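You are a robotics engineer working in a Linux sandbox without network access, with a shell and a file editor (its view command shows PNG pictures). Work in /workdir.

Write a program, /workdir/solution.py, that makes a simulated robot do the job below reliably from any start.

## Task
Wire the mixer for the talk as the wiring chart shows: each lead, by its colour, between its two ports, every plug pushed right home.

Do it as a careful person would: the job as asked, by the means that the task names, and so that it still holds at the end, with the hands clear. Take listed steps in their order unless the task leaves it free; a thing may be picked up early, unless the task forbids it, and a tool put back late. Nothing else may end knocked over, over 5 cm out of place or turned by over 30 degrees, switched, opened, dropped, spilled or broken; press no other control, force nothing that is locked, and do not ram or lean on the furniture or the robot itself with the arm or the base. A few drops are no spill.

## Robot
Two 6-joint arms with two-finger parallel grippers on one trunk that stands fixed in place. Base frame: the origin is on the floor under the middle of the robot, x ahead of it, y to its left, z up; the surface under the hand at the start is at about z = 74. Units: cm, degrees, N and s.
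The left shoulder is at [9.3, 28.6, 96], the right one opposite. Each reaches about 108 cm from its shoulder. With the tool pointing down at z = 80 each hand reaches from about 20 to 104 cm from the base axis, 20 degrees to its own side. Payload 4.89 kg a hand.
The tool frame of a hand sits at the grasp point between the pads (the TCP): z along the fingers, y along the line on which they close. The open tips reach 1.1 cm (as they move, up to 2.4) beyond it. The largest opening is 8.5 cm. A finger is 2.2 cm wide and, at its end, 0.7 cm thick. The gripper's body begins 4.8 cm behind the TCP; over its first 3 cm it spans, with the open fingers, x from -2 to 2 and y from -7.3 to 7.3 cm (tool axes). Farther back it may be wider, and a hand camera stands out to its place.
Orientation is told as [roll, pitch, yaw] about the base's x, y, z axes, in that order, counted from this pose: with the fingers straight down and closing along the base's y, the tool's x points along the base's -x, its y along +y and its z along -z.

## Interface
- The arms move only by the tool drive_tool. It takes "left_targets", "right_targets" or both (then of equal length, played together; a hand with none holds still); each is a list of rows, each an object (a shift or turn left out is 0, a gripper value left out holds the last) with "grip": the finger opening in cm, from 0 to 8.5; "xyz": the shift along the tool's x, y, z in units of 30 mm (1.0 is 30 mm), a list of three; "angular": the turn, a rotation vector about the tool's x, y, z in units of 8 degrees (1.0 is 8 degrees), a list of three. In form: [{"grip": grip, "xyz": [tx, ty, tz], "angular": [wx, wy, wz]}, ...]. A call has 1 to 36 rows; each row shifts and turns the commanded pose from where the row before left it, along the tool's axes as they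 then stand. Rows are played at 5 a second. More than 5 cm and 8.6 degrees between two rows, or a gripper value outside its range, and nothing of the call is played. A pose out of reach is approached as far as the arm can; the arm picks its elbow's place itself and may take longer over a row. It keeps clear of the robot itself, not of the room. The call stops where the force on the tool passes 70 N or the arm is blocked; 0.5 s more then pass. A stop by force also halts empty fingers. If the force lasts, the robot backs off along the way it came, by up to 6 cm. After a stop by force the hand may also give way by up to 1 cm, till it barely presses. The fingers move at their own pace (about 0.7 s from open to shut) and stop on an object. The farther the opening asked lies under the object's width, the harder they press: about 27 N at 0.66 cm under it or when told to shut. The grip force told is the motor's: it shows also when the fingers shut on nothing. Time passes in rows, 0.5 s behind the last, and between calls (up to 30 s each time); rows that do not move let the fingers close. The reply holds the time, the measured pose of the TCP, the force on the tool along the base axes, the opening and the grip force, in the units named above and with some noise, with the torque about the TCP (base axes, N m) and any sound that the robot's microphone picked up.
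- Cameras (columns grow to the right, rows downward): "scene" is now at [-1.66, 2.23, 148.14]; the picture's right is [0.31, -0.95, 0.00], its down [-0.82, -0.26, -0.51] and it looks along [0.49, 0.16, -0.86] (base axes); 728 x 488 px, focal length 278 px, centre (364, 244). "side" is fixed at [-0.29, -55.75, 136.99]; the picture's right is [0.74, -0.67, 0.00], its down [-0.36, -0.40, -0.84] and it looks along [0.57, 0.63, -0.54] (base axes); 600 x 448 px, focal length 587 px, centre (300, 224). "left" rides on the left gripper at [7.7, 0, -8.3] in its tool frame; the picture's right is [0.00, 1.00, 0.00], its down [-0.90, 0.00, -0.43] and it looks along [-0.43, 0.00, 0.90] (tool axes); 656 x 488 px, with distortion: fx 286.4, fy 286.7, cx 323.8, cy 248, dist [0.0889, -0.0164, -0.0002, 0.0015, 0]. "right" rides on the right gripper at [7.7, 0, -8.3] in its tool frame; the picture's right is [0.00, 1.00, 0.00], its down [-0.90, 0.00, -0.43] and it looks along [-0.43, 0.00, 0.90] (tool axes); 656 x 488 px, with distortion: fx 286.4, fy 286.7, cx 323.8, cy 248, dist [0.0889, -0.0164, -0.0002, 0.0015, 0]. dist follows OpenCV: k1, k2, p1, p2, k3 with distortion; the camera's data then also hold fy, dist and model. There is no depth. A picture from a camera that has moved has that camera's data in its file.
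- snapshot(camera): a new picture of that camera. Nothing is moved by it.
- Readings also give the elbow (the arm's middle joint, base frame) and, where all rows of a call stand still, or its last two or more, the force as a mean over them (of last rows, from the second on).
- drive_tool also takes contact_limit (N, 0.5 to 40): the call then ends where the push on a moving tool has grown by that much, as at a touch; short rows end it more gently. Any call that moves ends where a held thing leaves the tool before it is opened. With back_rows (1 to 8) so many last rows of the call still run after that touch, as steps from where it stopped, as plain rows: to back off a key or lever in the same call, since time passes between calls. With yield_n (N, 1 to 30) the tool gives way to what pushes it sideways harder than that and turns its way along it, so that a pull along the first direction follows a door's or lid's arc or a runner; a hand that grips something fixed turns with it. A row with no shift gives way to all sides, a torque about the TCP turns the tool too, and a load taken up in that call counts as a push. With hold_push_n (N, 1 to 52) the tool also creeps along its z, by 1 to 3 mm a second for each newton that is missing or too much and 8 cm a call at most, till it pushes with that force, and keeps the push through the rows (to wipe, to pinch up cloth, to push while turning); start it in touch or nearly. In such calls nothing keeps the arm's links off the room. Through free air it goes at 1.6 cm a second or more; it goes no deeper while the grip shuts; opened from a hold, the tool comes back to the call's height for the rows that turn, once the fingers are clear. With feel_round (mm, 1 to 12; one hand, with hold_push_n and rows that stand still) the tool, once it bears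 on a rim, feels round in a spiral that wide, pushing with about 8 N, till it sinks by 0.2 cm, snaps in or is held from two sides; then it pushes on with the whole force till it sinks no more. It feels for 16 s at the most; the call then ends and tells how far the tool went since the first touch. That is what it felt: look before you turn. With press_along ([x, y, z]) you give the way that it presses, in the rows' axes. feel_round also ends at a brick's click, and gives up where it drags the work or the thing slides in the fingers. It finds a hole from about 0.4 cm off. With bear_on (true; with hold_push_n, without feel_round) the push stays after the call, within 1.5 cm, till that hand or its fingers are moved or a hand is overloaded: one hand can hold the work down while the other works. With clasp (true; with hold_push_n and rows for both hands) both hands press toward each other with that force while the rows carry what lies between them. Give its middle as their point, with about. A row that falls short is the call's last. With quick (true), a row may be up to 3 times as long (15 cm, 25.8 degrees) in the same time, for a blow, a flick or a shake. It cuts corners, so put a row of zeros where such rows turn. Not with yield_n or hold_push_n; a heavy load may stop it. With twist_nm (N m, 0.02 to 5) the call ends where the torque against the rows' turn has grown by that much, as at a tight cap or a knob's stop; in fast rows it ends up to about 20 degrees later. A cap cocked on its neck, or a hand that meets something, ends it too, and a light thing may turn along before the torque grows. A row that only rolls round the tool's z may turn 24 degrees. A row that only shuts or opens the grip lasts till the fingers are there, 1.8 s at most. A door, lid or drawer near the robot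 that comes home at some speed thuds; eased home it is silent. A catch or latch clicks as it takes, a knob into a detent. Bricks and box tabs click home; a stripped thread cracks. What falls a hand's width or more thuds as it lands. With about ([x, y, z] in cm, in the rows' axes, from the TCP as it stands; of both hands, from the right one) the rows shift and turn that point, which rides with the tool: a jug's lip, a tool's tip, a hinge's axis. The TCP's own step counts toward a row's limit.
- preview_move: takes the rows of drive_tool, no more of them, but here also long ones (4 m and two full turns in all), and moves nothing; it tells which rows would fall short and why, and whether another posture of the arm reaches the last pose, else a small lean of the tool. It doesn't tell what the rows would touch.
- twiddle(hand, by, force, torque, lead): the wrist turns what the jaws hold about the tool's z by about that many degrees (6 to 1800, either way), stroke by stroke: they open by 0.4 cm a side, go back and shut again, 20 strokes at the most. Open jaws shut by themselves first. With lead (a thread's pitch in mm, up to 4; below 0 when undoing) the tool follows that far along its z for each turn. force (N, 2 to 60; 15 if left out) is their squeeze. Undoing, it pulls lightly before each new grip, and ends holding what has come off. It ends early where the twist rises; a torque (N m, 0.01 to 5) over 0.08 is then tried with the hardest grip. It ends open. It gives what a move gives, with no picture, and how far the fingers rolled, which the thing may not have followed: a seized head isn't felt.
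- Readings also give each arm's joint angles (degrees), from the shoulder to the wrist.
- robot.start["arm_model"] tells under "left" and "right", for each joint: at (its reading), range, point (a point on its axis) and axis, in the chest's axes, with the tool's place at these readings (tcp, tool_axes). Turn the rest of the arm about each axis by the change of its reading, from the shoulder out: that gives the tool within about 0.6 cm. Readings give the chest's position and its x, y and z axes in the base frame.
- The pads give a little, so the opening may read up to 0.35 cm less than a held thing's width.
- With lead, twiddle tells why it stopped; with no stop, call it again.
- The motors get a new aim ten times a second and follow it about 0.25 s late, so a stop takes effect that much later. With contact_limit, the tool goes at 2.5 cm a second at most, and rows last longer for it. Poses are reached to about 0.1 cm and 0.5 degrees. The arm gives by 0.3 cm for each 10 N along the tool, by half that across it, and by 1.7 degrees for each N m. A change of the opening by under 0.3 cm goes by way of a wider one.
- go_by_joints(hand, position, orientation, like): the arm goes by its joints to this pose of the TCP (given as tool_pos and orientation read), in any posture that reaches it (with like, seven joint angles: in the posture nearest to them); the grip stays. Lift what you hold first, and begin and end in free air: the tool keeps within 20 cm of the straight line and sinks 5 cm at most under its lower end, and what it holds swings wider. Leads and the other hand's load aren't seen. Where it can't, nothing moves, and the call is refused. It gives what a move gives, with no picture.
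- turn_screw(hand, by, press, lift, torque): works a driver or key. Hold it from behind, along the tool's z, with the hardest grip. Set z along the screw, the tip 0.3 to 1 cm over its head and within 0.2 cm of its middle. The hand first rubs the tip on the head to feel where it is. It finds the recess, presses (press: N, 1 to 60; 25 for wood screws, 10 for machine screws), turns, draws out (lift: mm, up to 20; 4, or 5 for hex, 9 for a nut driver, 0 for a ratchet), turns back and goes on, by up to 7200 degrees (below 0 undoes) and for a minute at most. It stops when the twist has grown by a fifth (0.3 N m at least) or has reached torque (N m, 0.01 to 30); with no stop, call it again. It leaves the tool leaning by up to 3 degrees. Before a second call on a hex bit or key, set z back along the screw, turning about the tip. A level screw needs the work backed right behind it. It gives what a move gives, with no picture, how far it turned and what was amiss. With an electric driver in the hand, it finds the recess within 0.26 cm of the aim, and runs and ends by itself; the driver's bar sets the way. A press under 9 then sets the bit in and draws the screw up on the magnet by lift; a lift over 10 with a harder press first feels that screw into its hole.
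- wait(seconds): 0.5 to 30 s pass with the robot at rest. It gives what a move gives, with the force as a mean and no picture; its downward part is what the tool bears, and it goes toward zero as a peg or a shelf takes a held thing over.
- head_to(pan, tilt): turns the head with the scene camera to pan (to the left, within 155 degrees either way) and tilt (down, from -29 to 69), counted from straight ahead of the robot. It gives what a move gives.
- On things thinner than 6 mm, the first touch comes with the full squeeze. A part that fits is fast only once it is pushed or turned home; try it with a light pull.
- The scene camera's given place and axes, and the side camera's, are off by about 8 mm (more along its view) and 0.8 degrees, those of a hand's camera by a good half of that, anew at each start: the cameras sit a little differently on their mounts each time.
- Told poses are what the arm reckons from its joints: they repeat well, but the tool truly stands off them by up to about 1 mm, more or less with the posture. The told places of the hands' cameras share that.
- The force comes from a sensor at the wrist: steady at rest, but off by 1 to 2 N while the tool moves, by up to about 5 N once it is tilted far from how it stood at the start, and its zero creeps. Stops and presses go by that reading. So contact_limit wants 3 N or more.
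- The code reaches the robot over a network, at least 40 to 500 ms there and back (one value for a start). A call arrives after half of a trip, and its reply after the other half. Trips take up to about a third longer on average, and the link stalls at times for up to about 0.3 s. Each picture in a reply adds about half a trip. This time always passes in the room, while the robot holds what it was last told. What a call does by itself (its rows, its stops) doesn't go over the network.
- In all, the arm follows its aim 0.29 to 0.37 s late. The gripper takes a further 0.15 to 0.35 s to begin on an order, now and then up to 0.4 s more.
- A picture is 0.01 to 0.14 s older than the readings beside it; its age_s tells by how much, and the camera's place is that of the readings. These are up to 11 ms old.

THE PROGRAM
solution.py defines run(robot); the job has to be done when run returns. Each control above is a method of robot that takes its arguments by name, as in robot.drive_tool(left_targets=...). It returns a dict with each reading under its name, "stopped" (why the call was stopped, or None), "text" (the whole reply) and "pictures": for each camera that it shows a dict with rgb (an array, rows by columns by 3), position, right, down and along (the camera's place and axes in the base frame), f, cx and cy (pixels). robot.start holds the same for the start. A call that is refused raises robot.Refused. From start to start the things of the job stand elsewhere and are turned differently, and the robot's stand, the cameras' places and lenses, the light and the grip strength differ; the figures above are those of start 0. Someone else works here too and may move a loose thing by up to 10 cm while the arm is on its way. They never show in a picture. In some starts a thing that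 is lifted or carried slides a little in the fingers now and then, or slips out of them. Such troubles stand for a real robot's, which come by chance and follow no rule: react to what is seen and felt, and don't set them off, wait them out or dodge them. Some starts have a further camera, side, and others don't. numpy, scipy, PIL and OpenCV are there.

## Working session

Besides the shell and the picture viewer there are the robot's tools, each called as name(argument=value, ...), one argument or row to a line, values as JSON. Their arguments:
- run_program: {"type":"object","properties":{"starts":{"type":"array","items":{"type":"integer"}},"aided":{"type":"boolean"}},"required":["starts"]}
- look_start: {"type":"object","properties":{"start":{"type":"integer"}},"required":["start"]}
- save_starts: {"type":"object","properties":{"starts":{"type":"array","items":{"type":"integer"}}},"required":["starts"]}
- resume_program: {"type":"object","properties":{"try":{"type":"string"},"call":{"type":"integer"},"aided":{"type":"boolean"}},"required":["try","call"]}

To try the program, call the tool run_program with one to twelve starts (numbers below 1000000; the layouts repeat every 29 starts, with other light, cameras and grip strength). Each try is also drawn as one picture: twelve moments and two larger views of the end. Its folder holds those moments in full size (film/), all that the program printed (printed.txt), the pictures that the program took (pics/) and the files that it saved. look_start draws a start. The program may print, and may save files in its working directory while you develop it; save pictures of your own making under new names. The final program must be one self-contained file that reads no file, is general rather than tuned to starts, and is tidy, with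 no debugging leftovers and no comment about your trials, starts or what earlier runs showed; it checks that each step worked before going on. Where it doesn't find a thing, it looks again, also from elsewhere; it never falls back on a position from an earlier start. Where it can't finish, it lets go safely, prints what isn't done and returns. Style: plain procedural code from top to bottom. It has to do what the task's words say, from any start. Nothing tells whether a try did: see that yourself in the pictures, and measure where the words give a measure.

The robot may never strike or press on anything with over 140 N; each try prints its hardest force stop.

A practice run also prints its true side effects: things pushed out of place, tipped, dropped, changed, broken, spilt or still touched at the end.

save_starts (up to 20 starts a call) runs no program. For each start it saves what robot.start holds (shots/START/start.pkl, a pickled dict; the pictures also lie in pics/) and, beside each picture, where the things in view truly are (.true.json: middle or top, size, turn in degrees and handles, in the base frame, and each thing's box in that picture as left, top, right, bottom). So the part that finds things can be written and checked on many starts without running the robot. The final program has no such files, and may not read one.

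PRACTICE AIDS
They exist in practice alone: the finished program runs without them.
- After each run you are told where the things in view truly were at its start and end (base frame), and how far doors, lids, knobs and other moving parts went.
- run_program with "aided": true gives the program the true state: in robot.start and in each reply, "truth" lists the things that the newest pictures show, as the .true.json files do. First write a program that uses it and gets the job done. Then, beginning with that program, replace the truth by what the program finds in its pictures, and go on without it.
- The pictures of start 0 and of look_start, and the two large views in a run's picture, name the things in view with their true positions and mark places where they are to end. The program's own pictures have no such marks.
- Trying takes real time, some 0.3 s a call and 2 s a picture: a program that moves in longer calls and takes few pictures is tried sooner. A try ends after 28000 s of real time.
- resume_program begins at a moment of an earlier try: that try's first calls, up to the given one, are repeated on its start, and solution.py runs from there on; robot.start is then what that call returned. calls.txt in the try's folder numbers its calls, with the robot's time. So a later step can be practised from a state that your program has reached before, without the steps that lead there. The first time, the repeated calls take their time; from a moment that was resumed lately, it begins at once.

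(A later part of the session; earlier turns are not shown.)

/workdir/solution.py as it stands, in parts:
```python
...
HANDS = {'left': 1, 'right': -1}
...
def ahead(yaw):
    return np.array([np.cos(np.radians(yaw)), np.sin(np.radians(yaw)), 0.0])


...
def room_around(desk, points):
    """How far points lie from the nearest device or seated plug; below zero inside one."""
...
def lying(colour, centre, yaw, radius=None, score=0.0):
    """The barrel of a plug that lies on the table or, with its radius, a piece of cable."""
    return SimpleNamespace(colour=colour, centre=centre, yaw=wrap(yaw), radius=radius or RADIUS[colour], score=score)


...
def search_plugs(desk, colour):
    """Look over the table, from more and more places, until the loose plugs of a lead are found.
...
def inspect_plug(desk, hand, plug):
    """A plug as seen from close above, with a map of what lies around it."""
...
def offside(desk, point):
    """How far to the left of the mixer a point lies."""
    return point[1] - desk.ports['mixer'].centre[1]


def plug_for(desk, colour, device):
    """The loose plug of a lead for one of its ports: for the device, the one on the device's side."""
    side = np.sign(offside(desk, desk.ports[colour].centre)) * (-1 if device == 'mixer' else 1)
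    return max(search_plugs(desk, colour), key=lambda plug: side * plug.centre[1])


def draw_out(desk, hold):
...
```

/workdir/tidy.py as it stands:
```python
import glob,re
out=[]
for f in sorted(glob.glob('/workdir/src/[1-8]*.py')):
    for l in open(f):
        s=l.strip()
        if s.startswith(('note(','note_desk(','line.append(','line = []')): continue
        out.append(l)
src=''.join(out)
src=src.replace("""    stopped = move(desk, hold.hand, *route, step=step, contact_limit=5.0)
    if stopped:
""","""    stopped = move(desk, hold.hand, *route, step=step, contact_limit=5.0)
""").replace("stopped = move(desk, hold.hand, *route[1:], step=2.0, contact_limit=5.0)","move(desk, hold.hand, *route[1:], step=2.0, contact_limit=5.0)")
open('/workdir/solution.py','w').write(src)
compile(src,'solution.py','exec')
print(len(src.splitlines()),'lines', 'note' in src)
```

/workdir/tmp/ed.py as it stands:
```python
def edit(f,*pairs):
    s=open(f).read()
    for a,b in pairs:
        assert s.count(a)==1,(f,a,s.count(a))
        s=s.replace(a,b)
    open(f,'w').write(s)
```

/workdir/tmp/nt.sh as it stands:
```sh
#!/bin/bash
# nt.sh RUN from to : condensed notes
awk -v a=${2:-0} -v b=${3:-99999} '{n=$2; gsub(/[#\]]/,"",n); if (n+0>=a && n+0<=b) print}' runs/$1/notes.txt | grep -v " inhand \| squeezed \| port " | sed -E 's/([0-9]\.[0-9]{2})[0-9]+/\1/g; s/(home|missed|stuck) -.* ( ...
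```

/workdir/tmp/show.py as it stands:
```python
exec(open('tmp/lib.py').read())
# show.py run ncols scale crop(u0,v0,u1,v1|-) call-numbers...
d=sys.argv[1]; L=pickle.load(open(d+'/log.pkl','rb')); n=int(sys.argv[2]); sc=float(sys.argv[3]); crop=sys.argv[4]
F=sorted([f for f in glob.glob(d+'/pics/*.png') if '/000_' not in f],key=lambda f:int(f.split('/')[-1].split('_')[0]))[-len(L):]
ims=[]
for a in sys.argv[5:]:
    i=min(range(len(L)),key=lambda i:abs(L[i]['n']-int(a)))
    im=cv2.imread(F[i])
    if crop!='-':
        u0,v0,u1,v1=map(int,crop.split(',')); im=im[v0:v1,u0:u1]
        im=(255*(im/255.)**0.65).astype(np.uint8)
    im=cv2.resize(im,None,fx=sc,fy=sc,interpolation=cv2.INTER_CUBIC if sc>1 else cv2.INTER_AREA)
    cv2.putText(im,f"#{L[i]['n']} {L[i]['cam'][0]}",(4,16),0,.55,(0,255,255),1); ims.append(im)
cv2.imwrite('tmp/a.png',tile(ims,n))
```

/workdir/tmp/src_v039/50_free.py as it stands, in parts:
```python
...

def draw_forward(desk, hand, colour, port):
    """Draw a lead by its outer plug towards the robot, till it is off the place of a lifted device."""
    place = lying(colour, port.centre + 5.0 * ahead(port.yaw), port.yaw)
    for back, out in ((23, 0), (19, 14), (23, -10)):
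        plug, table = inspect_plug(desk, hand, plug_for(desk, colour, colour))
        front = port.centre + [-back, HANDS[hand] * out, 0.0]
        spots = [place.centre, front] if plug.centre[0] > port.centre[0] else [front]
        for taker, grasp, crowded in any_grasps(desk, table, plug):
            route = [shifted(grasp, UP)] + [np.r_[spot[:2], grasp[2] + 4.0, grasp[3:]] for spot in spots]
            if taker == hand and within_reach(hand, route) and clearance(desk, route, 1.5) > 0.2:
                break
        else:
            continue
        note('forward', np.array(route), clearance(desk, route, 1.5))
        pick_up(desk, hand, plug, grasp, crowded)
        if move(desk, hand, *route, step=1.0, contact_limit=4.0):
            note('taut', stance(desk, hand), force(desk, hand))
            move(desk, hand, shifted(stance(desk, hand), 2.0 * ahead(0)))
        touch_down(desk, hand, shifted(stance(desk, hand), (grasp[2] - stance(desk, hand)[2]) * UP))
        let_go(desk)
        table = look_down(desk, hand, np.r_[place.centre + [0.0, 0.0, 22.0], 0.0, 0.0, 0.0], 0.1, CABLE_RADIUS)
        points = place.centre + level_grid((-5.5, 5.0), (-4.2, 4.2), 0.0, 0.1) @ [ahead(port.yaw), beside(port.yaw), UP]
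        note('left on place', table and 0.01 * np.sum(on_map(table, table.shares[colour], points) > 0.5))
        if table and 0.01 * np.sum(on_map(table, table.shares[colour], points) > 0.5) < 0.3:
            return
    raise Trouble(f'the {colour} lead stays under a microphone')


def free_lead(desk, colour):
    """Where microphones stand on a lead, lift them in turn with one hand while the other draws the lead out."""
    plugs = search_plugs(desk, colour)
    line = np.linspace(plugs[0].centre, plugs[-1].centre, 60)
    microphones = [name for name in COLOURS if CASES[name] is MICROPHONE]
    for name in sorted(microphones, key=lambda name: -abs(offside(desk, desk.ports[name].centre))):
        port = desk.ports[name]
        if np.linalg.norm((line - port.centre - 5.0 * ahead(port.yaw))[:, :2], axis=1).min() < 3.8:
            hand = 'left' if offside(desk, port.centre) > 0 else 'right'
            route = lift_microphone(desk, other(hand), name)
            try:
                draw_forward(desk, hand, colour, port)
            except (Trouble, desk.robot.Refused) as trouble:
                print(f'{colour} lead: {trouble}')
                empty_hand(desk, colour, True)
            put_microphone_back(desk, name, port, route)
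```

```bash
cd /workdir; cat src/10_head.py; cat src/20_ports.py
```

```text
"""Wire the talk desk: five leads, each between its device and its port on the mixer."""
from itertools import islice, product
from types import SimpleNamespace

import cv2
import numpy as np
from scipy import ndimage
from scipy.optimize import least_squares
from scipy.spatial.transform import Rotation

# The wiring chart, in the order of the mixer's ports from left to right. The port of each
# device is ringed in the colour of its lead. Lengths are in cm, angles in degrees.
CHART = {
    'yellow': ('battery pack', 'DC IN'),
    'red': ('host microphone', 'MIC 1'),
    'blue': ('guest microphone', 'MIC 2'),
    'green': ('headphone amplifier', 'PHONES'),
    'white': ('video camera', 'CAMERA'),
}
COLOURS = list(CHART)

# Plugs: a coloured barrel with a metal pin in front and a black boot behind.
RADIUS = {'yellow': 0.55, 'red': 0.7, 'blue': 0.7, 'green': 0.7, 'white': 0.55}
PIN = {'yellow': 1.0, 'red': 3.0, 'blue': 3.0, 'green': 3.0, 'white': 1.4}
BARREL, BOOT = 3.3, 0.9
CABLE, CABLE_RADIUS = 48.0, 0.22

# Devices as boxes, counted from the table under the (middle) port: from and to along the way
# in, from and to towards the left, and height.
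MICROPHONE, HEAD = [(0, 10, -4, 4, 7.8), (2.3, 7.7, -2.7, 2.7, 21.2)], np.array([5.0, 0.0, 18.3])
CASES = {'yellow': [(0, 10, -3.5, 3.5, 8.6)], 'red': MICROPHONE, 'blue': MICROPHONE,
         'green': [(0, 10, -5, 5, 7.8), (1.5, 9, -4, 4, 9.1)],
         'white': [(0, 10, -6, 6, 8.6), (1.5, 8.5, -11.5, 5, 12.5)],
         'mixer': [(0, 10, -12, 12, 7.8), (1.5, 10, -10, 10, 9.1)]}
TABLE, PORT_HEIGHT, PORT_PITCH, RING = 74.0, 4.2, 4.5, 1.11

# Hands.
HANDS = {'left': 1, 'right': -1}
DOWN = np.diag([-1.0, 1.0, -1.0])
UP = np.array([0.0, 0.0, 1.0])
ARM_AXIS, ARM_OFFSET, SHOULDER_HEIGHT = np.array([6.0, 42.0]), 13.3, 96.0
PALM, WRIST, WRIST_LINK, CAMERA = 8.0, 24.2, 10.0, np.array([8.3, 0.0, -10.0])
PARKING, PARKED_SHOULDER, STAND = np.array([30.0, 58.0]), np.array([22.6, 32.8]), (23.0, 26.0, 92.5)
FINGERTIP, PAD = 2.44, 1.1
TILT, GRASP_AT, SAG = 15.0, -0.2, 0.14
SKIM, CLEAN = 2 * CABLE_RADIUS, 0.12
WIDE = 8.5

# Where the pin feels for a hole, to the left of it and above it as it was seen.
PROBES = [(0.0, 0.0), (0.0, 0.22), (0.0, -0.22), (0.2, 0.1), (-0.2, 0.1), (0.2, -0.12), (-0.2, -0.12),
          (0.0, 0.44), (0.0, -0.44)]

# The widest gap between a plug and its port that a picture may show for a plug that is right home.
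FLUSH = 0.33


class Trouble(Exception):
    """A step did not work out."""


class Barred(Trouble):
    """The fingers can't get at a plug."""


class Caught(Trouble):
    """A lead does not follow its plug."""


# ---------------------------------------------------------------- geometry and cameras

def ahead(yaw):
    return np.array([np.cos(np.radians(yaw)), np.sin(np.radians(yaw)), 0.0])


def beside(yaw):
    return ahead(yaw + 90.0)


def other(hand):
    return 'left' if hand == 'right' else 'right'


def wrap(angle):
    return (angle + 180.0) % 360.0 - 180.0


def tool_axes(yaw, tilt=0.0, roll=0.0):
    """Axes of a hand that heads along yaw, with its fingers tilted forward and rolled about that heading."""
    return Rotation.from_euler('yxz', [-tilt, roll, yaw], degrees=True).as_matrix() @ DOWN


def mounted(picture, mount):
    """The picture with its camera's pose corrected by a shift and a turn in the camera's own axes."""
    told = np.array([picture['right'], picture['down'], picture['along']], float)
    return dict(picture, eye=np.array(picture['position'], float) + mount[:3] @ told,
                axes=Rotation.from_rotvec(mount[3:]).as_matrix().T @ told)


def project(view, points):
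    q = (np.asarray(points, float) - view['eye']) @ view['axes'].T
    depth = np.maximum(q[..., 2], 0.01)
    x, y = q[..., 0] / depth, q[..., 1] / depth
    k1, k2, p1, p2, k3 = view['dist']
    r2 = np.minimum(x * x + y * y, 3.0)
    gain = 1 + r2 * (k1 + r2 * (k2 + r2 * k3))
    u = x * gain + 2 * p1 * x * y + p2 * (r2 + 2 * x * x)
    v = y * gain + 2 * p2 * x * y + p1 * (r2 + 2 * y * y)
    return np.stack([view['cx'] + view['f'] * u, view['cy'] + view['fy'] * v], -1)


def rays(view, pixels):
    """Directions in which pixels look."""
    lens = np.array([[view['f'], 0, view['cx']], [0, view['fy'], view['cy']], [0, 0, 1]], float)
    flat = cv2.undistortPoints(np.reshape(pixels, (-1, 1, 2)), lens, np.array(view['dist'], float))[:, 0]
    return np.c_[flat, np.ones(len(flat))] @ view['axes']


def on_level(view, pixel, z):
    line = rays(view, pixel)[0]
    return view['eye'] + line * (z - view['eye'][2]) / line[2]


def lookup(image, pixels):
    """Values of an image at fractional pixels, zero outside it."""
    grid = np.clip(pixels, -9, 9999).astype(np.float32).reshape(-1, pixels.shape[-2], 2)
    values = cv2.remap(image, grid[..., 0], grid[..., 1], cv2.INTER_LINEAR)
    return values.reshape(pixels.shape[:-1] + image.shape[2:])


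def sample(view, points, image=None):
    return lookup(view['image'] if image is None else image, project(view, points))


def level_grid(x_range, y_range, z, step):
    x, y = np.meshgrid(np.arange(*x_range, step), np.arange(*y_range, step), indexing='ij')
    return np.stack([x, y, np.full_like(x, z)], -1)


# ---------------------------------------------------------------- finding ports

def tint(rgb, colour):
    """How strongly picture values show the colour of a ring; the mixer's grey rings count as white."""
    r, g, b = rgb[..., 0], rgb[..., 1], rgb[..., 2]
    if colour == 'yellow':
        return np.minimum(r, g) - b
    if colour == 'red':
        return r - 1.5 * g
    if colour == 'green':
        return g - np.maximum(r, b)
    if colour == 'blue':
        return b - np.maximum(r, g)
    return (r + g + 2 * b) / 4


def ring_scores(view, centres, yaw, colour):
    """For each centre, how clearly an upright ring of that colour with a dark hole stands there."""
    shade = tint(view['image'], colour)
    light = tint(view['image'], 'white')
    middle = project(view, centres)
    sideways = project(view, centres + beside(yaw)) - middle
    upward = project(view, centres + UP) - middle
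    inner, outer, bright = [], [], []
    for angle in np.arange(12) * np.pi / 6:
        spoke = np.cos(angle) * sideways + np.sin(angle) * upward
        inner.append(lookup(shade, middle + 0.74 * spoke))
        outer.append(lookup(shade, middle + 1.38 * spoke))
        bright.append(lookup(light, middle + 1.38 * spoke))
    inner, outer, face = np.array(inner), np.array(outer), np.median(bright, 0)
    contrast = np.sort(inner - outer, 0)[1:5].mean(0)
    hole = np.median(inner, 0) - lookup(shade, middle)
    spread = np.subtract(*np.sort(inner, 0)[[-2, 1]])
    return np.clip(np.minimum(contrast, 2 * hole) / (0.5 * spread + 0.1 * face + 3), 0, None)


def trace_ring(view, centre, yaw, colour):
    """Trace the rim of a ring that stands near centre: the pixel of its middle, or None."""
    angles = np.arange(60) * np.pi / 30
    radii = np.arange(0.6, 1.56, 0.02)
    spokes = np.outer(np.cos(angles), beside(yaw)) + np.outer(np.sin(angles), UP)
    terms = np.column_stack([np.ones(60)] + [wave(k * angles) for k in (1, 2) for wave in (np.cos, np.sin)])
    shade = tint(view['image'], colour)
    for _ in range(3):
        polar = sample(view, centre + spokes[:, None] * radii[:, None], shade)
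        drop = -np.gradient(ndimage.gaussian_filter(polar, (0.5, 3.0), mode=('wrap', 'nearest')), axis=1)
        drop[:, :8] = drop[:, -3:] = 0
        near = abs(np.arange(len(radii)) - drop.argmax(1)[:, None]) < 10
        edge = np.clip(drop - 0.5 * drop.max(1, keepdims=True), 0, None) * near + 1e-9
        rim = edge @ radii / edge.sum(1)
        weight = np.ones(60)
        for scale in (0.2, 0.1, 0.05, 0.04, 0.04, 0.04):
            shape = np.linalg.lstsq(terms * weight[:, None], rim * weight, rcond=None)[0]
            miss = rim - terms @ shape
            weight = 1 / (1 + (miss / scale) ** 2)
        centre = centre + shape[1] * beside(yaw) + shape[2] * UP
    if np.mean(abs(miss) < 0.07) < 0.75 or abs(shape[0] - RING) > 0.17 or np.hypot(*shape[3:]) > 0.3:
        return None
    return SimpleNamespace(view=view, middle=project(view, centre))


def sight_ring(view, guess, yaw, colour, reach):
    """Look for a ring within reach of where it is thought to be, and trace it."""
    offsets = np.arange(-reach, reach + 0.01, 0.1)
    grid = guess + offsets[:, None, None] * UP + offsets[None, :, None] * beside(yaw)
    scores = ring_scores(view, grid, yaw, colour)
    if scores.max() < 0.8:
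        return None
    return trace_ring(view, grid[np.unravel_index(scores.argmax(), scores.shape)], yaw, colour)


def face_heading(views, centre, device, likely=0.0, spread=50.0):
    """The heading of a device's face, from the edge where it meets the lighter table."""
    yaws, scores = np.arange(likely - spread, likely + spread, 0.5), 0.0
    across, depth = np.meshgrid(np.linspace(-1, 1, 31) * (CASES[device][0][3] - 0.8), np.arange(-0.9, 0.9, 0.04))
    points = np.array([centre - PORT_HEIGHT * UP + across[..., None] * beside(yaw) + depth[..., None] * ahead(yaw)
                       for yaw in yaws])
    for view in views:
        light = np.log(sample(view, points, view['image'][..., 0]) + 10)
        drop = np.clip(light[:, :-4] - light[:, 4:], 0, 0.4)
        scores = scores + (drop.mean(-1) ** 2).max(-1)
    return yaws[ndimage.gaussian_filter1d(scores, 2).argmax()]


def facing(views, port):
    """The pictures that show the foot of a device's face best."""
    foot = port.centre - PORT_HEIGHT * UP

    def merit(view):
        line, (u, v) = foot - view['eye'], project(view, foot)
        inside = abs(u - view['cx']) < 0.9 * view['f'] and 20 < v < view['cy'] + 0.16 * view['fy']
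        return inside * (line[0] - 0.5 * abs(line[1])) / (line @ line)

    return sorted(views, key=merit)[-4:]


def slot(colour):
    """How far to the left of the mixer's middle a lead's port lies."""
    return (2 - COLOURS.index(colour)) * PORT_PITCH


def socket(desk, colour, device):
    """The centre and heading of the port of a lead on its own device or on the mixer."""
    port = desk.ports[device]
    return port.centre + (slot(colour) if device == 'mixer' else 0.0) * beside(port.yaw), port.yaw


def best_ring(views, grid, colour, allowed=True):
    """The clearest ring of a colour on a level grid of centres, with its rough heading, or None."""
    yaws = (-20.0, 0.0, 20.0)
    scores = np.array([[ring_scores(view, grid, yaw, colour) for view in views] for yaw in yaws]) * allowed
    for _ in range(4):
        turn, index, row, column = np.unravel_index(scores.argmax(), scores.shape)
        centre = grid[row, column]
        seen = scores.max() > 0.8 and trace_ring(views[index], centre, yaws[turn], colour)
        if seen:
            return SimpleNamespace(centre=on_level(seen.view, seen.middle, centre[2]), yaw=yaws[turn])
        scores[:, index, np.linalg.norm(grid - centre, axis=-1) < 1.0] = 0
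    return None


def best_mixer(desk, views, grid, likely_yaw=0.0):
    """The best place on a level grid for the mixer, going by the ports in its row that are still free, or None."""
    step = grid[1, 0, 0] - grid[0, 0, 0]
    rings = np.minimum(np.max([ring_scores(view, grid, likely_yaw, 'white') for view in views], 0), 2.0)
    rings = ndimage.maximum_filter(rings, 3).astype(np.float32)
    sides = [slot(colour) for colour in COLOURS if (colour, 'mixer') not in desk.seated]
    best = (1.2, None, 0.0)
    for turn in np.arange(-30, 30.1, 1.0):
        shifts = [side * beside(likely_yaw + turn) / step for side in sides]
        total = np.mean([cv2.warpAffine(rings, np.float32([[1, 0, -shift[1]], [0, 1, -shift[0]]]), rings.shape[::-1])
                         for shift in shifts], 0)
        total = cv2.blur(total, (3, 3)) - 0.002 * abs(turn)
        if total.max() > best[0]:
            best = (total.max(), grid[np.unravel_index(total.argmax(), total.shape)], likely_yaw + turn)
    return None if best[1] is None else SimpleNamespace(centre=best[1], yaw=best[2])


def find_devices(desk):
    """Look along the desk with both hands until the mixer and every ringed port is found."""
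    grid = level_grid((30, 78), (-70, 70), desk.table + PORT_HEIGHT, 0.2)
    views = {hand: [] for hand in HANDS}
    for x, ys, yaw in ((36, (2, 34), 0), (30, (18, 52), 0), (38, (10, 45), -20), (38, (-10, 25), 20)):
        for hand, side in HANDS.items():
            for y in ys:
                travel(desk, hand, at(hand, [x, side * y, desk.table + 25], side * yaw, 30.0), WIDE)
                views[hand].append(look(desk, hand))
        every = views['left'] + views['right']
        desk.ports = {'mixer': best_mixer(desk, every, grid)}
        if desk.ports['mixer']:
            allowed = room_around(desk, grid) > 1.5
            desk.ports.update({colour: best_ring(every, grid, colour, allowed) for colour in COLOURS})
        if all(desk.ports.values()):
            return views
        missing = [name for name, port in desk.ports.items() if not port]
        desk.ports = {name: port for name, port in desk.ports.items() if port}
    raise Trouble('found no port for: ' + ', '.join(missing))


def tour_ports(desk, hand):
    """Pictures of the ports from many sides."""
    side, mixer, views = HANDS[hand], desk.ports['mixer'], []
    for back, across, height, yaw, tilt, roll in ((9, 3, 9, 0, 15, 0), (10, -14, 12, 40, 15, 0), (10, 14, 12, -40, 15, 0),
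                                                  (9, -8, 7, 0, 40, 0), (10, 30, 12, 10, 15, 0), (5, 22, 26, 0, 0, 0),
                                                  (12, 5, 14, 0, 25, -25), (12, 0, 14, 0, 25, 25)):
        place = mixer.centre - back * ahead(mixer.yaw) + side * across * beside(mixer.yaw) + height * UP
        goal = free_stance(desk, hand, at(hand, place, mixer.yaw + side * yaw, tilt, side * roll), WIDE)
        if goal is not None:
            travel(desk, hand, goal, WIDE)
            views.append(look(desk, hand))
    return views


def fit_camera(desk, hand, views):
    """Fit the mount of a hand's camera, and the ports, to the rings in its pictures; gives how many pixels most miss by."""
    mixer = desk.ports['mixer']
    sightings = {name: [] for name in desk.ports}
    for view in views:
        for colour in COLOURS:
            for device in (colour, 'mixer'):
                centre, yaw = socket(desk, colour, device)
                line = (centre - view['eye']) / np.linalg.norm(centre - view['eye'])
                if line @ ahead(yaw) > 0.35 and line @ view['axes'][2] > 0.6:
                    seen = sight_ring(view, centre, yaw, 'white' if device == 'mixer' else colour, 1.4)
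                    if seen:
                        seen.side = slot(colour) if device == 'mixer' else 0.0
                        sightings[device].append(seen)
    if len({id(seen.view) for seen in sightings['mixer']}) < 4:
        return np.inf
    names = [name for name in sightings if len(sightings[name]) > 1]

    def misses(fit):
        mount, height, yaw, places = fit[:6], fit[6], fit[7], fit[8:].reshape(-1, 2)
        errors = [mount * [0.6, 0.6, 0.6, 30, 30, 30], [0.6 * (height - desk.table - PORT_HEIGHT)]]
        for name, place in zip(names, places):
            for seen in sightings[name]:
                errors.append(project(mounted(seen.view, mount), np.r_[place, height] + seen.side * beside(yaw)) - seen.middle)
        return np.concatenate(errors)

    fit = np.r_[np.zeros(6), mixer.centre[2], mixer.yaw, np.ravel([desk.ports[name].centre[:2] for name in names])]
    for loss, scale in (('soft_l1', 5.0), ('soft_l1', 0.5), ('cauchy', 0.5)):
        fit = least_squares(misses, fit, loss=loss, f_scale=scale, x_scale='jac').x
    desk.mounts[hand], desk.port_levels[hand], desk.table = fit[:6], fit[6], fit[6] - PORT_HEIGHT
    for name, place in zip(names, fit[8:].reshape(-1, 2)):
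        desk.ports[name].centre = np.r_[place, fit[6]]
    mixer.yaw = fit[7]
    note('calibrate', hand, fit[:3], np.degrees(fit[3:6]), 'z', fit[6], 'n', {k: len(v) for k, v in sightings.items()}, 'res', np.median(abs(misses(fit))), np.percentile(abs(misses(fit)), 95))
    return np.percentile(abs(misses(fit)), 85)


def calibrate(desk, hand, views):
    """Take pictures of the ports and fit a hand's camera to them until it fits well; gives the corrected pictures."""
    for _ in range(3):
        views = views + tour_ports(desk, hand)
        for _ in range(3):
            miss = fit_camera(desk, hand, views)
            views = [mounted(view, desk.mounts[hand]) for view in views]
        if miss < 1.0:
            return views
    raise Trouble(f'the {hand} camera does not show the ports well enough')


def update_port(desk, hand, view, colour, device):
    """Measure a free port anew in a picture; tells how far it is from where it was, or None if it isn't seen."""
    (x, y, _), before = desk.ports[device].centre, socket(desk, colour, device)[0]
    grid = level_grid((x - 12, x + 12), (y - 22, y + 22), desk.port_levels[hand], 0.15)
    if device == 'mixer':
        port = best_mixer(desk, [view], grid, desk.ports[device].yaw)
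    else:
        port = best_ring([view], grid, colour, np.hypot(grid[..., 0] - x, grid[..., 1] - y) < 12)
    side = slot(colour) if device == 'mixer' else 0.0
    ring = 'white' if device == 'mixer' else colour
    seen = port and sight_ring(view, port.centre + side * beside(port.yaw), port.yaw, ring, 0.6)
    if not seen:
        return None
    centre = on_level(view, seen.middle, desk.port_levels[hand])
    moved = np.linalg.norm(centre - before)
    spread = min((2.0 if device == 'mixer' else 7.0) + 8 * moved, 40.0)
    port.yaw = face_heading([view], centre - side * beside(port.yaw), device, desk.ports[device].yaw, spread)
    port.centre = centre - side * beside(port.yaw)
    desk.ports[device] = port
    note('port', colour, device, centre, port.yaw, 'moved', centre - before)
    return moved
```

```bash
cd /workdir; tmp/nt.sh 041_start29158 190 620 | cut -c1-200 | head -70; python3 tmp/show.py runs/041_start29158 3 0.85 - 92 138 165 183 200 211 250 290 330
```

```text
[461s #190] down [-0.86, -0.02, 0.5, -0.1, 0.2, 0.2] [2.8, 2.4, -2.4]
[476s #198] search red [([37.2, -26.4], -86, 1.14), ([32.6, 25.9], 94, 1.13)]
[482s #201] search blue [([53.8, -35.3], -86, 1.11), ([47.7, 11.6], 159, 1.02)]
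[482s #201] search green [([43.4, 18.3], 88, 1.2), ([42.6, -34.2], -92, 1.13)]
[482s #201] search white [([47.1, 31.6], 90, 1.19), ([49.5, -20.4], -99, 1.04)]
[482s #201] search yellow [([35.3, 16.8], 106, 1.19), ([56.9, -11.6], -104, 1.1)]
[482s #201] search red [([37.2, -26.4], -86, 1.14), ([32.6, 25.9], 94, 1.13)]
[482s #201] search blue [([53.8, -35.3], -86, 1.11), ([47.7, 11.6], 159, 1.02)]
[482s #201] search blue [([53.8, -35.3], -86, 1.11), ([47.7, 11.6], 159, 1.02)]
[498s #204] inspect blue [47.2, 11.62, 74.65] 159.0 0.93 clean False 0.62
[498s #204] shift blue [47.2, 11.62, 74.65] 159.0 to [46.45, 5.48, 74.65] 159.0
[520s #212] pick blue right [47.38, 11.55, 76.49, 159.0, 0.0, 0.0] above 0.65 gap 0.71 F [0.2, -0.6, -0.2] 12.6 hold [-0.19, 0.0, 2.48]
[548s #224] inspect blue [46.45, 5.28, 74.65] 178.5 1.17 clean False 1.0
[548s #224] shift blue [46.45, 5.28, 74.65] 178.5 to [46.3, -0.72, 74.65] 178.5
[564s #232] pick blue right [46.65, 5.27, 76.49, 178.5, 0.0, 0.0] above 0.37 gap 0.44 F [0.4, -0.1, 0.7] 7.8 hold [-0.21, -0.0, 2.16]
[602s #246] inspect blue [46.44, -0.72, 74.65] -159.0 1.24 clean True 0.0
[619s #254] pick blue left [47.12, -0.46, 76.69, -159.0, 15.0, 0.0] above -0.09 gap -0.03 F [1.1, -1.0, 1.5] 8.6 hold [-0.21, -0.0, 2.07]
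[671s #284] blue blue (0.0, 0.0) home .. -0.02:12(2,8)[15,1] 0.11 SNAP 15
[694s #296] search yellow [([37.3, 15.2], 90, 1.22), ([57.2, -11.5], -110, 1.11)]
[701s #299] inspect yellow [37.25, 15.6, 74.65] 93.0 1.14 clean True 0.0
[719s #307] pick yellow left [37.29, 14.84, 76.69, 93.0, 15.0, 0.0] above -0.01 gap 0.05 F [-0.5, -1.6, 0.7] 8.1 hold [-0.21, 0.0, 2.24]
[730s #311] stopped  [40.04, 25.35, 86.39, 56.02, 14.9, -0.29] [2.2, -2.7, -1.3]
[730s #311] TROUBLE yellow yellow the yellow lead is caught
[765s #324] search yellow [([36.8, 14.6], 69, 1.16), ([57.2, -11.5], -106, 1.1)]
[775s #330] drag yellow [36.36, 10.9, 74.27] 126.58 -4.48 [6.38, -9.29, 0.0]
[794s #338] pick yellow left [36.36, 10.9, 76.49, 126.58, 0.0, 0.0] above 0.0 gap 0.06 F [0.4, -0.8, 0.3] 27.5 hold [-0.04, 0.0, 2.24]
[823s #349] search yellow [([41.5, 5.1], 76, 1.19), ([57.3, -11.6], -104, 1.1)]
[831s #352] inspect yellow [41.44, 5.09, 74.65] 76.5 1.11 clean False 0.86
[831s #352] shift yellow [41.44, 5.09, 74.65] 76.5 to [46.17, 5.5, 74.65] 76.5
[850s #360] pick yellow left [41.4, 4.9, 76.49, 76.5, 0.0, 0.0] above 0.35 gap 0.44 F [0.4, -1.1, 1.3] 9.4 hold [-0.23, -0.0, 2.29]
[876s #372] inspect yellow [45.72, 5.25, 74.65] 57.0 1.23 clean True 0.0
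[895s #380] pick yellow left [45.3, 4.61, 76.69, 57.0, 15.0, 0.0] above -0.02 gap 0.04 F [0.0, -1.3, 0.3] 10.4 hold [-0.2, 0.0, 2.24]
[912s #384] stopped  [43.84, 27.89, 88.84, 25.0, 15.0, 0.0] [1.2, -3.4, -1.0]
[912s #384] TROUBLE yellow yellow the yellow lead is caught
[946s #397] search red [([32.7, 26.0], 94, 1.14), ([37.2, -26.4], -86, 1.13)]
[952s #400] inspect red [32.59, 26.04, 74.65] 96.0 1.17 clean True 0.0
[968s #408] pick red left [32.67, 25.32, 76.69, 96.0, 15.0, 0.0] above -0.02 gap 0.04 F [-0.1, -0.5, -0.1] 8.3 hold [-0.14, 0.0, 2.07]
[1017s #437] red red (0.0, 0.0) home .. -0.20:10(1,6) -0.07 SNAP 9
[1037s #447] search yellow [([45.2, 5.0], 45, 1.14), ([57.1, -11.6], -105, 1.1)]
[1044s #450] inspect yellow [45.17, 5.14, 74.65] 43.5 1.21 clean False 0.05
[1044s #450] shift yellow [45.17, 5.14, 74.65] 43.5 to [47.24, 2.96, 74.65] 43.5
[1063s #458] pick yellow left [45.03, 5.0, 76.49, 43.5, 0.0, 0.0] above 0.01 gap 0.07 F [0.4, -0.5, 1.5] 8.5 hold [-0.24, 0.0, 1.86]
[1087s #469] inspect yellow [46.43, 2.86, 74.65] 49.5 1.19 clean True 0.0
[1106s #477] pick yellow left [45.93, 2.28, 76.69, 49.5, 15.0, 0.0] above 0.0 gap 0.06 F [0.1, -1.5, -0.1] 8.4 hold [-0.14, 0.0, 2.24]
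[1124s #481] stopped  [44.0, 28.07, 88.98, 22.52, 15.4, -0.29] [-0.3, -0.4, -0.3]
[1124s #481] TROUBLE yellow yellow the yellow lead is caught
[1155s #491] search yellow [([45.4, 2.7], 52, 1.02), ([57.6, -7.4], 92, 1.0), ([58.0, -1.5], -102, 0.71)]
[1164s #497] drag yellow [46.24, -2.44, 74.27] 144.07 -5.23 [-1.12, -9.94, 0.0]
[1180s #505] pick yellow left [46.24, -2.44, 76.49, -35.93, 0.0, 0.0] above 0.0 gap 0.06 F [0.3, -1.3, 0.5] 29.2 hold [-0.04, 0.0, 2.27]
[1206s #516] search yellow [([57.7, -11.5], -98, 1.09), ([43.9, -9.9], 104, 0.98), ([49.8, 3.4], 81, 0.71)]
[1214s #519] inspect yellow [43.92, -9.76, 74.65] 102.0 1.11 clean False 0.44
[1214s #519] shift yellow [43.92, -9.76, 74.65] 102.0 to [46.54, -7.67, 74.65] 102.0
[1234s #527] pick yellow left [43.96, -9.96, 76.49, 102.0, 0.0, 0.0] above 0.33 gap 0.44 F [-0.3, -1.0, 0.6] 8.4 hold [-0.26, 0.0, 2.26]
[1259s #539] inspect yellow [46.12, -7.97, 74.65] 109.5 1.15 clean True 0.0
[1278s #547] pick yellow left [46.37, -8.69, 76.69, 109.5, 15.0, 0.0] above -0.04 gap 0.02 F [0.8, -1.3, 0.5] 10.3 hold [-0.18, 0.0, 2.23]
[1336s #573] yellow yellow (0.0, 0.0) home .. -0.06:9(-1,6) 0.02 SNAP 11
[1358s #586] search yellow [([56.1, -5.3], -68, 0.96)]
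[1363s #589] inspect yellow [56.14, -5.07, 74.65] -69.0 1.07 clean False 0.62
[1363s #589] TROUBLE yellow mixer the yellow plug does not lie where it can be taken
[1386s #601] search yellow [([56.2, -5.2], -68, 0.95)]
[1394s #607] drag yellow [54.23, 5.38, 74.27] 76.62 -11.01 [-7.06, 7.08, 0.0]
[1412s #615] pick yellow left [54.23, 5.38, 76.49, 76.62, 0.0, 0.0] above 0.03 gap 0.09 F [-0.1, -1.1, 1.1] 28.9 hold [0.02, 0.0, 2.24]
```

View /workdir/tmp/a.png

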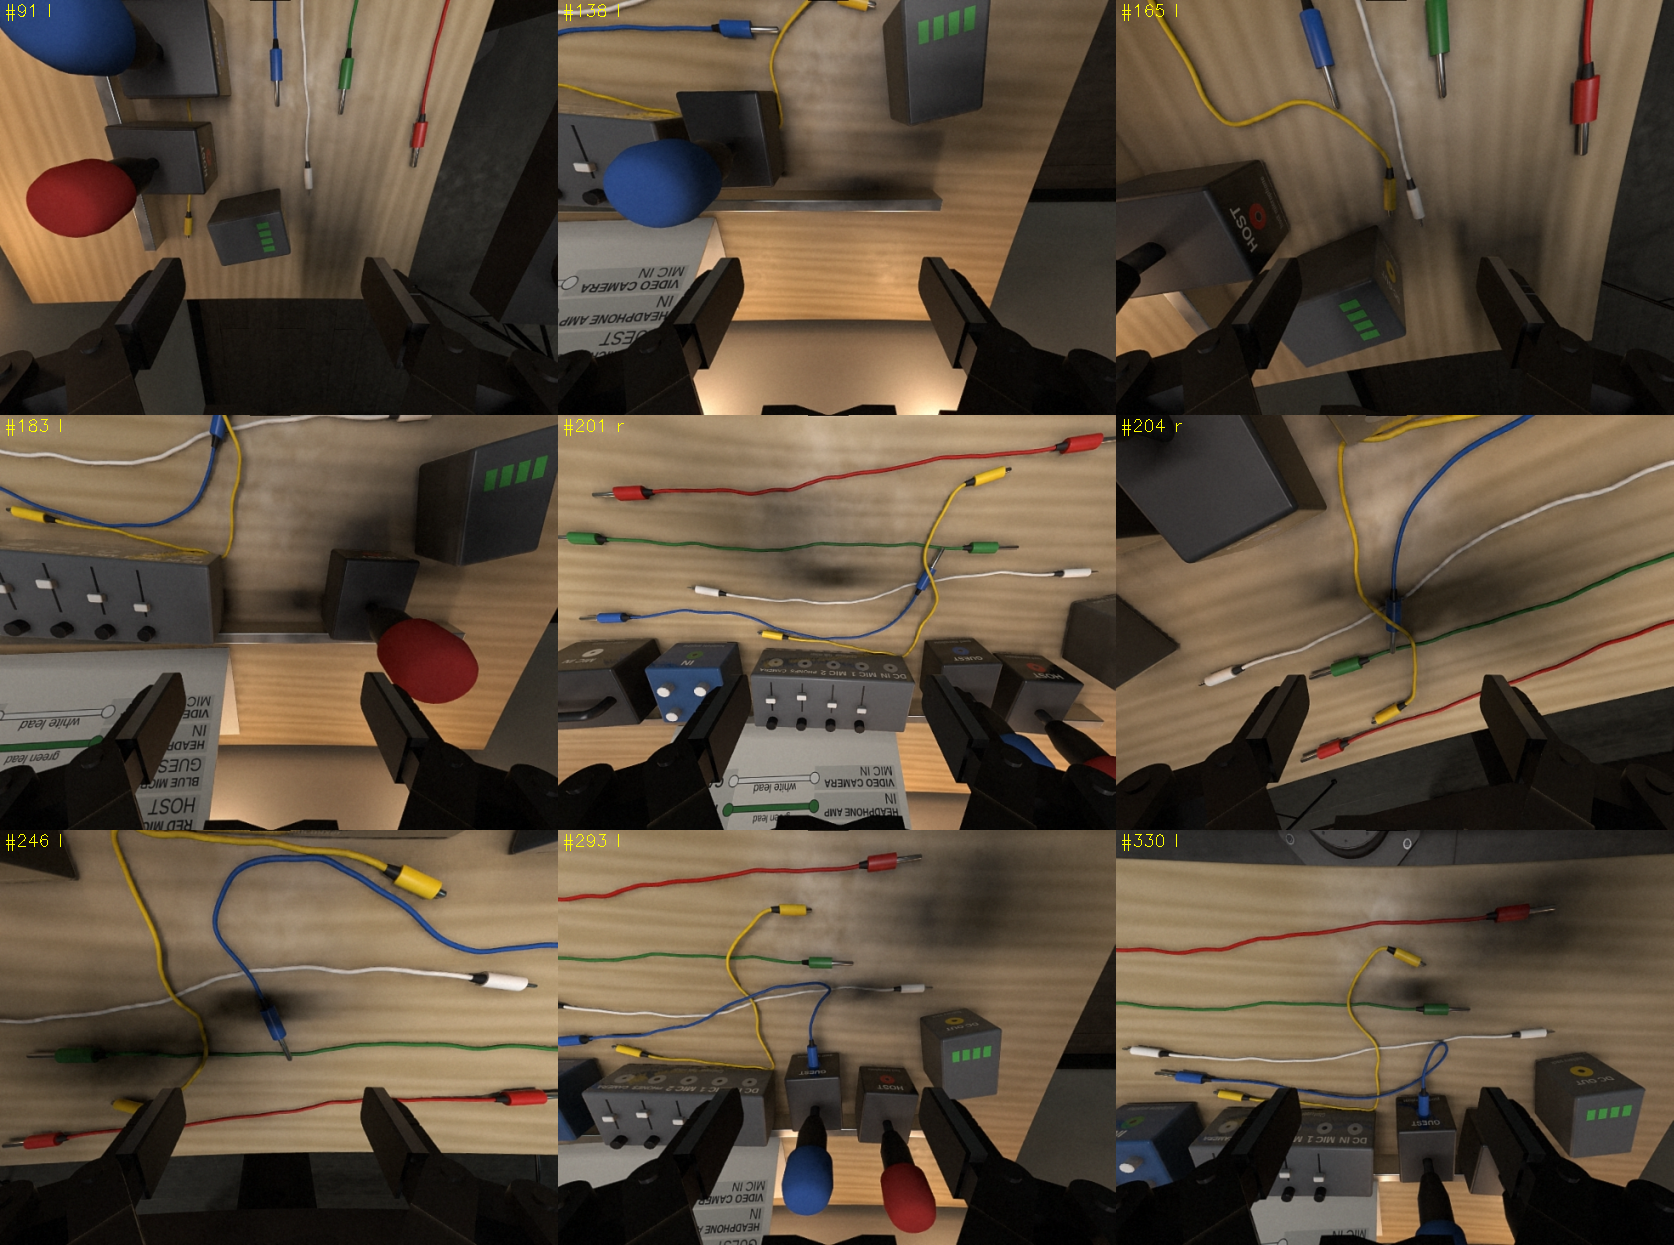

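```bash
cd /workdir; cat src/15_motion.py | sed -n 1,140p; cat tmp/ed.py
```

```text
# ---------------------------------------------------------------- moving the hands
# A stance is the place of a hand's grasp point followed by its heading, tilt and roll.

def bearing(hand, place):
    """The way in which an arm points when its hand is over a place."""
    x, y = place[0] - ARM_AXIS[0], HANDS[hand] * place[1] - ARM_AXIS[1]
    return HANDS[hand] * np.degrees(np.arctan2(y, x) + np.arcsin(min(ARM_OFFSET / np.hypot(x, y), 1.0)))


def at(hand, place, yaw=0.0, tilt=TILT, roll=0.0):
    """A stance whose heading is counted within the range of that hand's wrist."""
    middle = bearing(hand, place)
    return np.r_[place, middle + wrap(yaw - middle), tilt, roll]


def stance(desk, hand):
    turn = Rotation.from_euler('xyz', desk.reading[hand + '_orientation'], degrees=True)
    pitch, roll, yaw = turn.as_euler('yxz', degrees=True)
    return at(hand, desk.reading[hand + '_tool_pos'], yaw, -pitch, roll)


def shifted(start, shift):
    return start + np.r_[shift, 0.0, 0.0, 0.0]


def steps(route, length, angle=7.0):
    """A route of stances, cut into steps no longer and no wider than given."""
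    path = [route[0]]
    for start, goal in zip(route, route[1:]):
        count = max(np.linalg.norm(goal[:3] - start[:3]) / length, np.linalg.norm(goal[3:] - start[3:]) / angle)
        path.extend(np.linspace(start, goal, int(np.ceil(count)) + 1)[1:])
    return path


def rows_along(path):
    rows = []
    for start, goal in zip(path, path[1:]):
        axes = tool_axes(*start[3:])
        turn = Rotation.from_matrix(axes.T @ tool_axes(*goal[3:])).as_rotvec(degrees=True)
        rows.append({'xyz': ((goal[:3] - start[:3]) @ axes / 3).tolist(), 'angular': (turn / 8).tolist()})
    return rows


def drive(desk, hand, rows, **options):
    """Play rows with one hand, as many calls as that takes; tells why it stopped, if it did."""
    for first in range(0, len(rows), 36):
        desk.reading = desk.robot.drive_tool(**{hand + '_targets': rows[first:first + 36]}, **options)
        if desk.reading['stopped']:
            break
    return desk.reading['stopped']


def move(desk, hand, *route, step=4.0, **options):
    return drive(desk, hand, rows_along(steps([stance(desk, hand), *route], step)), **options)


def set_grip(desk, hand, opening):
    drive(desk, hand, [{'grip': opening}, {}])
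    return desk.reading[hand + '_gripper_width']


def force(desk, hand):
    return np.array(desk.reading[hand + '_ft_force'], float)


def hand_outline(opening):
    """Points on the outside of a gripper and its camera, in the tool's axes."""
    half, knuckle = opening / 2, 6.15 + 0.18 * opening
    z = np.array([-10.5, -7.8, -6.8, -2.2, 1.7, 1.8, FINGERTIP])
    x = np.array([3.0, 1.9, 1.9, 1.9, PAD, PAD, PAD])
    y = np.array([3.75, knuckle, knuckle, half + 2.8, half + 1.25, half + 0.7, half + 0.7])
    points = [(a * np.interp(level, z, x), b * np.interp(level, z, y), level)
              for level in np.r_[z, np.arange(-10, 2, 0.6)] for a in (-1, 0, 1) for b in (-1, 0, 1) if a or b]
    points += [(3.9 * np.cos(angle), 3.9 * np.sin(angle), level)
               for angle in np.arange(12) * np.pi / 6 for level in np.arange(-22, -10, 1.9)]
    points += [(a, b, level) for a in (6.5, 9.9) for b in (-1.6, 1.6) for level in (-12, -8)]
    points += [(-5.6, b, level) for b in (-2, 0, 2) for level in (-12.2, -8.6)]
    return np.array(points)


def solids(desk):
    """The devices and the seated plugs, each as a port and a box in that port's axes."""
    boxes = [(port, (back, right, 0.0, front, left, height))
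             for name, port in desk.ports.items() for back, front, right, left, height in CASES[name]]
    for colour, device in desk.seated:
        side = slot(colour) if device == 'mixer' else 0.0
        boxes.append((desk.ports[device],
                      (-BARREL - BOOT, side - 0.7, PORT_HEIGHT - 0.7, 0.0, side + 0.7, PORT_HEIGHT + 0.7)))
    return boxes


def room_around(desk, points):
    """How far points lie from the nearest device or seated plug; below zero inside one."""
    room = np.full(points.shape[:-1], np.inf)
    for port, box in solids(desk):
        local = (points - port.centre + PORT_HEIGHT * UP) @ np.transpose([ahead(port.yaw), beside(port.yaw), UP])
        outside = np.maximum(box[:3] - local, local - box[3:])
        room = np.minimum(room, np.linalg.norm(np.maximum(outside, 0), axis=-1) + np.minimum(outside.max(-1), 0))
    return room


def clearance(desk, route, opening, load=()):
    """The least room that a gripper has along a route; load adds points that it holds, in the tool's axes."""
    outline = np.vstack([hand_outline(opening), *load])
    points = [step[:3] + outline @ tool_axes(*step[3:]).T for step in steps(route, 1.0)]
    return room_around(desk, np.array(points)).min()


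def within_reach(hand, route, slack=0.0):
    """Whether an arm can follow a route without stretching out, folding up, overturning or meeting the robot."""
    mirror = np.array([1, HANDS[hand]])
    for step in steps(route, 3.0):
        axes = tool_axes(*step[3:])
        fingers = axes[:, 2]
        palm, wrist = step[:3] - PALM * fingers, step[:3] - WRIST * fingers
        parts = np.array([step[:3], step[:3] + axes @ CAMERA, wrist])[:, :2] * mirror * [1, -1]
        way = bearing(hand, wrist)
        outward = (wrist[:2] - ARM_AXIS * mirror) @ ahead(way)[:2]
        lean = np.arctan2(fingers @ ahead(way), -fingers[2])
        span = np.hypot(outward - WRIST_LINK * np.cos(lean), wrist[2] - SHOULDER_HEIGHT - WRIST_LINK * np.sin(lean))
        margins = (2 * (span - 15.8), 79.0 - span, outward - 12.0, (165.0 - abs(step[3] - way)) / 3,
                   np.linalg.norm(palm[:2] - ARM_AXIS * mirror) - 23.5, max(np.subtract(abs(palm), STAND)),
                   np.linalg.norm(parts - PARKED_SHOULDER, axis=1).min() - 12.5,
                   np.linalg.norm(parts - PARKING, axis=1).min() - 16.5)
        if min(margins) < -slack:
            return False
    return True


def free_stance(desk, hand, goal, opening, room=1.5):
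    """The stance nearest to goal, further back or higher up, that is in reach and clear of the devices."""
    shifts = [np.array([-back, 0.0, up]) for back in range(-8, 12) for up in range(0, 22, 2)]
    for shift in sorted(shifts, key=np.linalg.norm):
        place = shifted(goal, shift)
        if within_reach(hand, [place]) and clearance(desk, [place], opening) > room:
            return place
    return None

def edit(f,*pairs):
    s=open(f).read()
    for a,b in pairs:
        assert s.count(a)==1,(f,a,s.count(a))
        s=s.replace(a,b)
    open(f,'w').write(s)
```

```bash
cd /workdir; grep -n "def search_plugs" -A32 src/30_plugs.py; grep -n "def lying" -A8 src/*.py
```

```text
134:def search_plugs(desk, colour):
135-    """Look over the table, from more and more places, until the loose plugs of a lead are found.
136-
137-    Where none lies on the table, one is taken to hang over its edge, where the cable comes nearest to the robot.
138-    """
139-    wanted = 2 - sum((colour, device) in desk.seated for device in (colour, 'mixer'))
140-    mixer, plugs = desk.ports['mixer'].centre, []
141-    first = HANDS[desk.hand or 'right']
142-    places = ((14, 22 * first, 0), (14, -22 * first, 0), (14, 0, 0), (14, -48, 0), (14, 45, 0), (8, 30, 90), (8, -30, -90),
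143-              (8, 0, 90), (-8, 35, 0), (-8, -35, 0), (26, 15, 0), (26, -15, 0))
144-    for count, place in enumerate(places):
145-        if place not in desk.maps:
146-            goal = np.r_[mixer[0] - place[0], mixer[1] + place[1], desk.table + 28, place[2], 0.0, 0.0]
147-            desk.maps[place] = look_down(desk, desk.hand or 'right', goal, 0.12)
148-        plugs = distinct(plugs + (find_plugs(desk.maps[place], colour) if desk.maps[place] else []))
149-        if len(plugs) >= wanted and plugs[wanted - 1].score > 1.0 - 0.04 * count:
150-            break
151-    note('search', colour, [(p.centre[:2].round(1).tolist(), round(float(p.yaw)), round(float(p.score), 2)) for p in plugs])
152-    if plugs:
153-        return plugs[:wanted]
154-    front = lying(colour, mixer - CABLE * ahead(0), 180.0)
155-    pieces = [piece.centre for table in desk.maps.values() if table for piece in cable_pieces(table, table, front)
156-              if abs(piece.centre[1] - mixer[1]) < CABLE]
157-    if not pieces:
158-        raise Trouble(f'found no loose {colour} plug')
159-    return [lying(colour, min(pieces, key=lambda centre: centre[0]) - BARREL * ahead(0), 180.0)]
160-
161-
162-def inspect_plug(desk, hand, plug):
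163-    """A plug as seen from close above, with a map of what lies around it."""
164-    found = []
165-    for height, turn, forward in ((14, 0, -1), (18, 90, 2), (18, -90, 2)):
166-        goal = np.r_[plug.centre + height * UP + forward * ahead(plug.yaw + turn), plug.yaw + turn, 0.0, 0.0]
src/30_plugs.py:79:def lying(colour, centre, yaw, radius=None, score=0.0):
src/30_plugs.py-80-    """The barrel of a plug that lies on the table or, with its radius, a piece of cable."""
src/30_plugs.py-81-    return SimpleNamespace(colour=colour, centre=centre, yaw=wrap(yaw), radius=radius or RADIUS[colour], score=score)
src/30_plugs.py-82-
src/30_plugs.py-83-
src/30_plugs.py-84-def find_plugs(table, colour):
src/30_plugs.py-85-    """The plugs of a colour that lie on a map, the clearest first."""
src/30_plugs.py-86-    own = table.shares[colour]
src/30_plugs.py-87-    others = (1 - own) * np.max([table.shares[lead] for lead in COLOURS if lead != colour], 0)
```

```bash
cd /workdir; cp -r src tmp/src_v042; cat > tmp/e43.py <<'EOF'
exec(open('tmp/ed.py').read())
edit('src/50_free.py',
('''def draw_forward(desk, hand, colour, port):
    """Draw a lead by its outer plug towards the robot, till it is off the place of a lifted device."""
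    place = lying(colour, port.centre + 5.0 * ahead(port.yaw), port.yaw)
    for back, out in ((23, 0), (19, 14), (23, -10)):
        plug, table = inspect_plug(desk, hand, plug_for(desk, colour, colour))
        front = port.centre + [-back, HANDS[hand] * out, 0.0]
''','''def within_tether(desk, line, start, goal):
    """How far from start to goal the plug of a lead that lay along a line can go without tugging at the next device on it."""
    beyond = line[np.linalg.norm(line - start, axis=1).argmin():]
    pinned = beyond[room_around(desk, beyond) < 0]
    if not len(pinned):
        return goal
    way, free = np.linspace(start, goal, 100), np.linalg.norm(line[0] - pinned[0]) - 0.7
    return way[np.sum(np.linalg.norm((way - pinned[0])[:, :2], axis=1) < free) - 1]


def draw_forward(desk, hand, colour, port, line):
    """Draw a lead by its outer plug towards the robot, till it is off the place of a lifted device."""
    place = lying(colour, port.centre + 5.0 * ahead(port.yaw), port.yaw)
    for back, out in ((23, 0), (19, 14), (23, -10)):
        plug, table = inspect_plug(desk, hand, plug_for(desk, colour, colour))
        front = within_tether(desk, line, place.centre, port.centre + [-back, HANDS[hand] * out, 0.0])
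'''),
('''    plugs = search_plugs(desk, colour)
    line = np.linspace(plugs[0].centre, plugs[-1].centre, 60)
''','''    side = np.sign(offside(desk, desk.ports[colour].centre))
    plugs = sorted(search_plugs(desk, colour), key=lambda plug: -side * plug.centre[1])
    line = np.linspace(plugs[0].centre, plugs[-1].centre, 200)
'''),
('draw_forward(desk, hand, colour, port)\n            except','draw_forward(desk, hand, colour, port, line)\n            except'))
EOF
python3 tmp/e43.py; python3 tidy.py; cat > tmp/t43.py <<'EOF'
exec(open('solution.py').read())
P=lambda x,y,yaw: SimpleNamespace(centre=np.array([x,y,78.3]),yaw=yaw)
ports={'mixer':P(60.33,-1.8,-3.3),'yellow':P(50.83,36.89,12),'red':P(61.07,27.94,-.5),'blue':P(58.18,16.94,2),'green':P(58.33,-22.66,-.5)}
for tip in ((66.8,40.0),(66.7,38.5)):
  line=np.linspace([*tip,74.65],[56.9,-11.6,74.65],200)
  for name in ('red','blue'):
    desk=SimpleNamespace(ports={k:v for k,v in ports.items() if k!=name},seated=set())
    port=ports[name]
    for back,out in ((23, 0), (19, 14), (23, -10)):
        print(tip,name,back,out,within_tether(desk,line,port.centre+5*ahead(port.yaw),port.centre+[-back,out,0]).round(1))
EOF
python3 tmp/t43.py
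```

```text
1552 lines False
(66.8, 40.0) red 23 0 [46.  27.9 78.3]
(66.8, 40.0) red 19 14 [52.3 36.  78.3]
(66.8, 40.0) red 23 -10 [44.9 20.4 78.3]
(66.8, 40.0) blue 23 0 [35.2 16.9 78.3]
(66.8, 40.0) blue 19 14 [39.7 30.7 78.3]
(66.8, 40.0) blue 23 -10 [35.2  6.9 78.3]
(66.7, 38.5) red 23 0 [47.7 27.9 78.3]
(66.7, 38.5) red 19 14 [53.7 35.1 78.3]
(66.7, 38.5) red 23 -10 [46.3 20.9 78.3]
(66.7, 38.5) blue 23 0 [35.2 16.9 78.3]
(66.7, 38.5) blue 19 14 [41.1 29.8 78.3]
(66.7, 38.5) blue 23 -10 [35.2  6.9 78.3]
```

```bash
cd /workdir; cp solution.py tmp/solution_v043.py; md5sum solution.py; for s in 116013 145013 174013 203002 580007 580009 580015 580018 580021 580023 580025 580027; do echo -n "$s:$((s%29)) "; ls -d runs/*_start$s 2>/dev/null; done
```

```text
a9101b284030752d0acdfeaed15771d9  solution.py
116013:13 145013:13 174013:13 203002:2 580007:7 580009:9 580015:15 580018:18 580021:21 580023:23 580025:25 580027:27 
```

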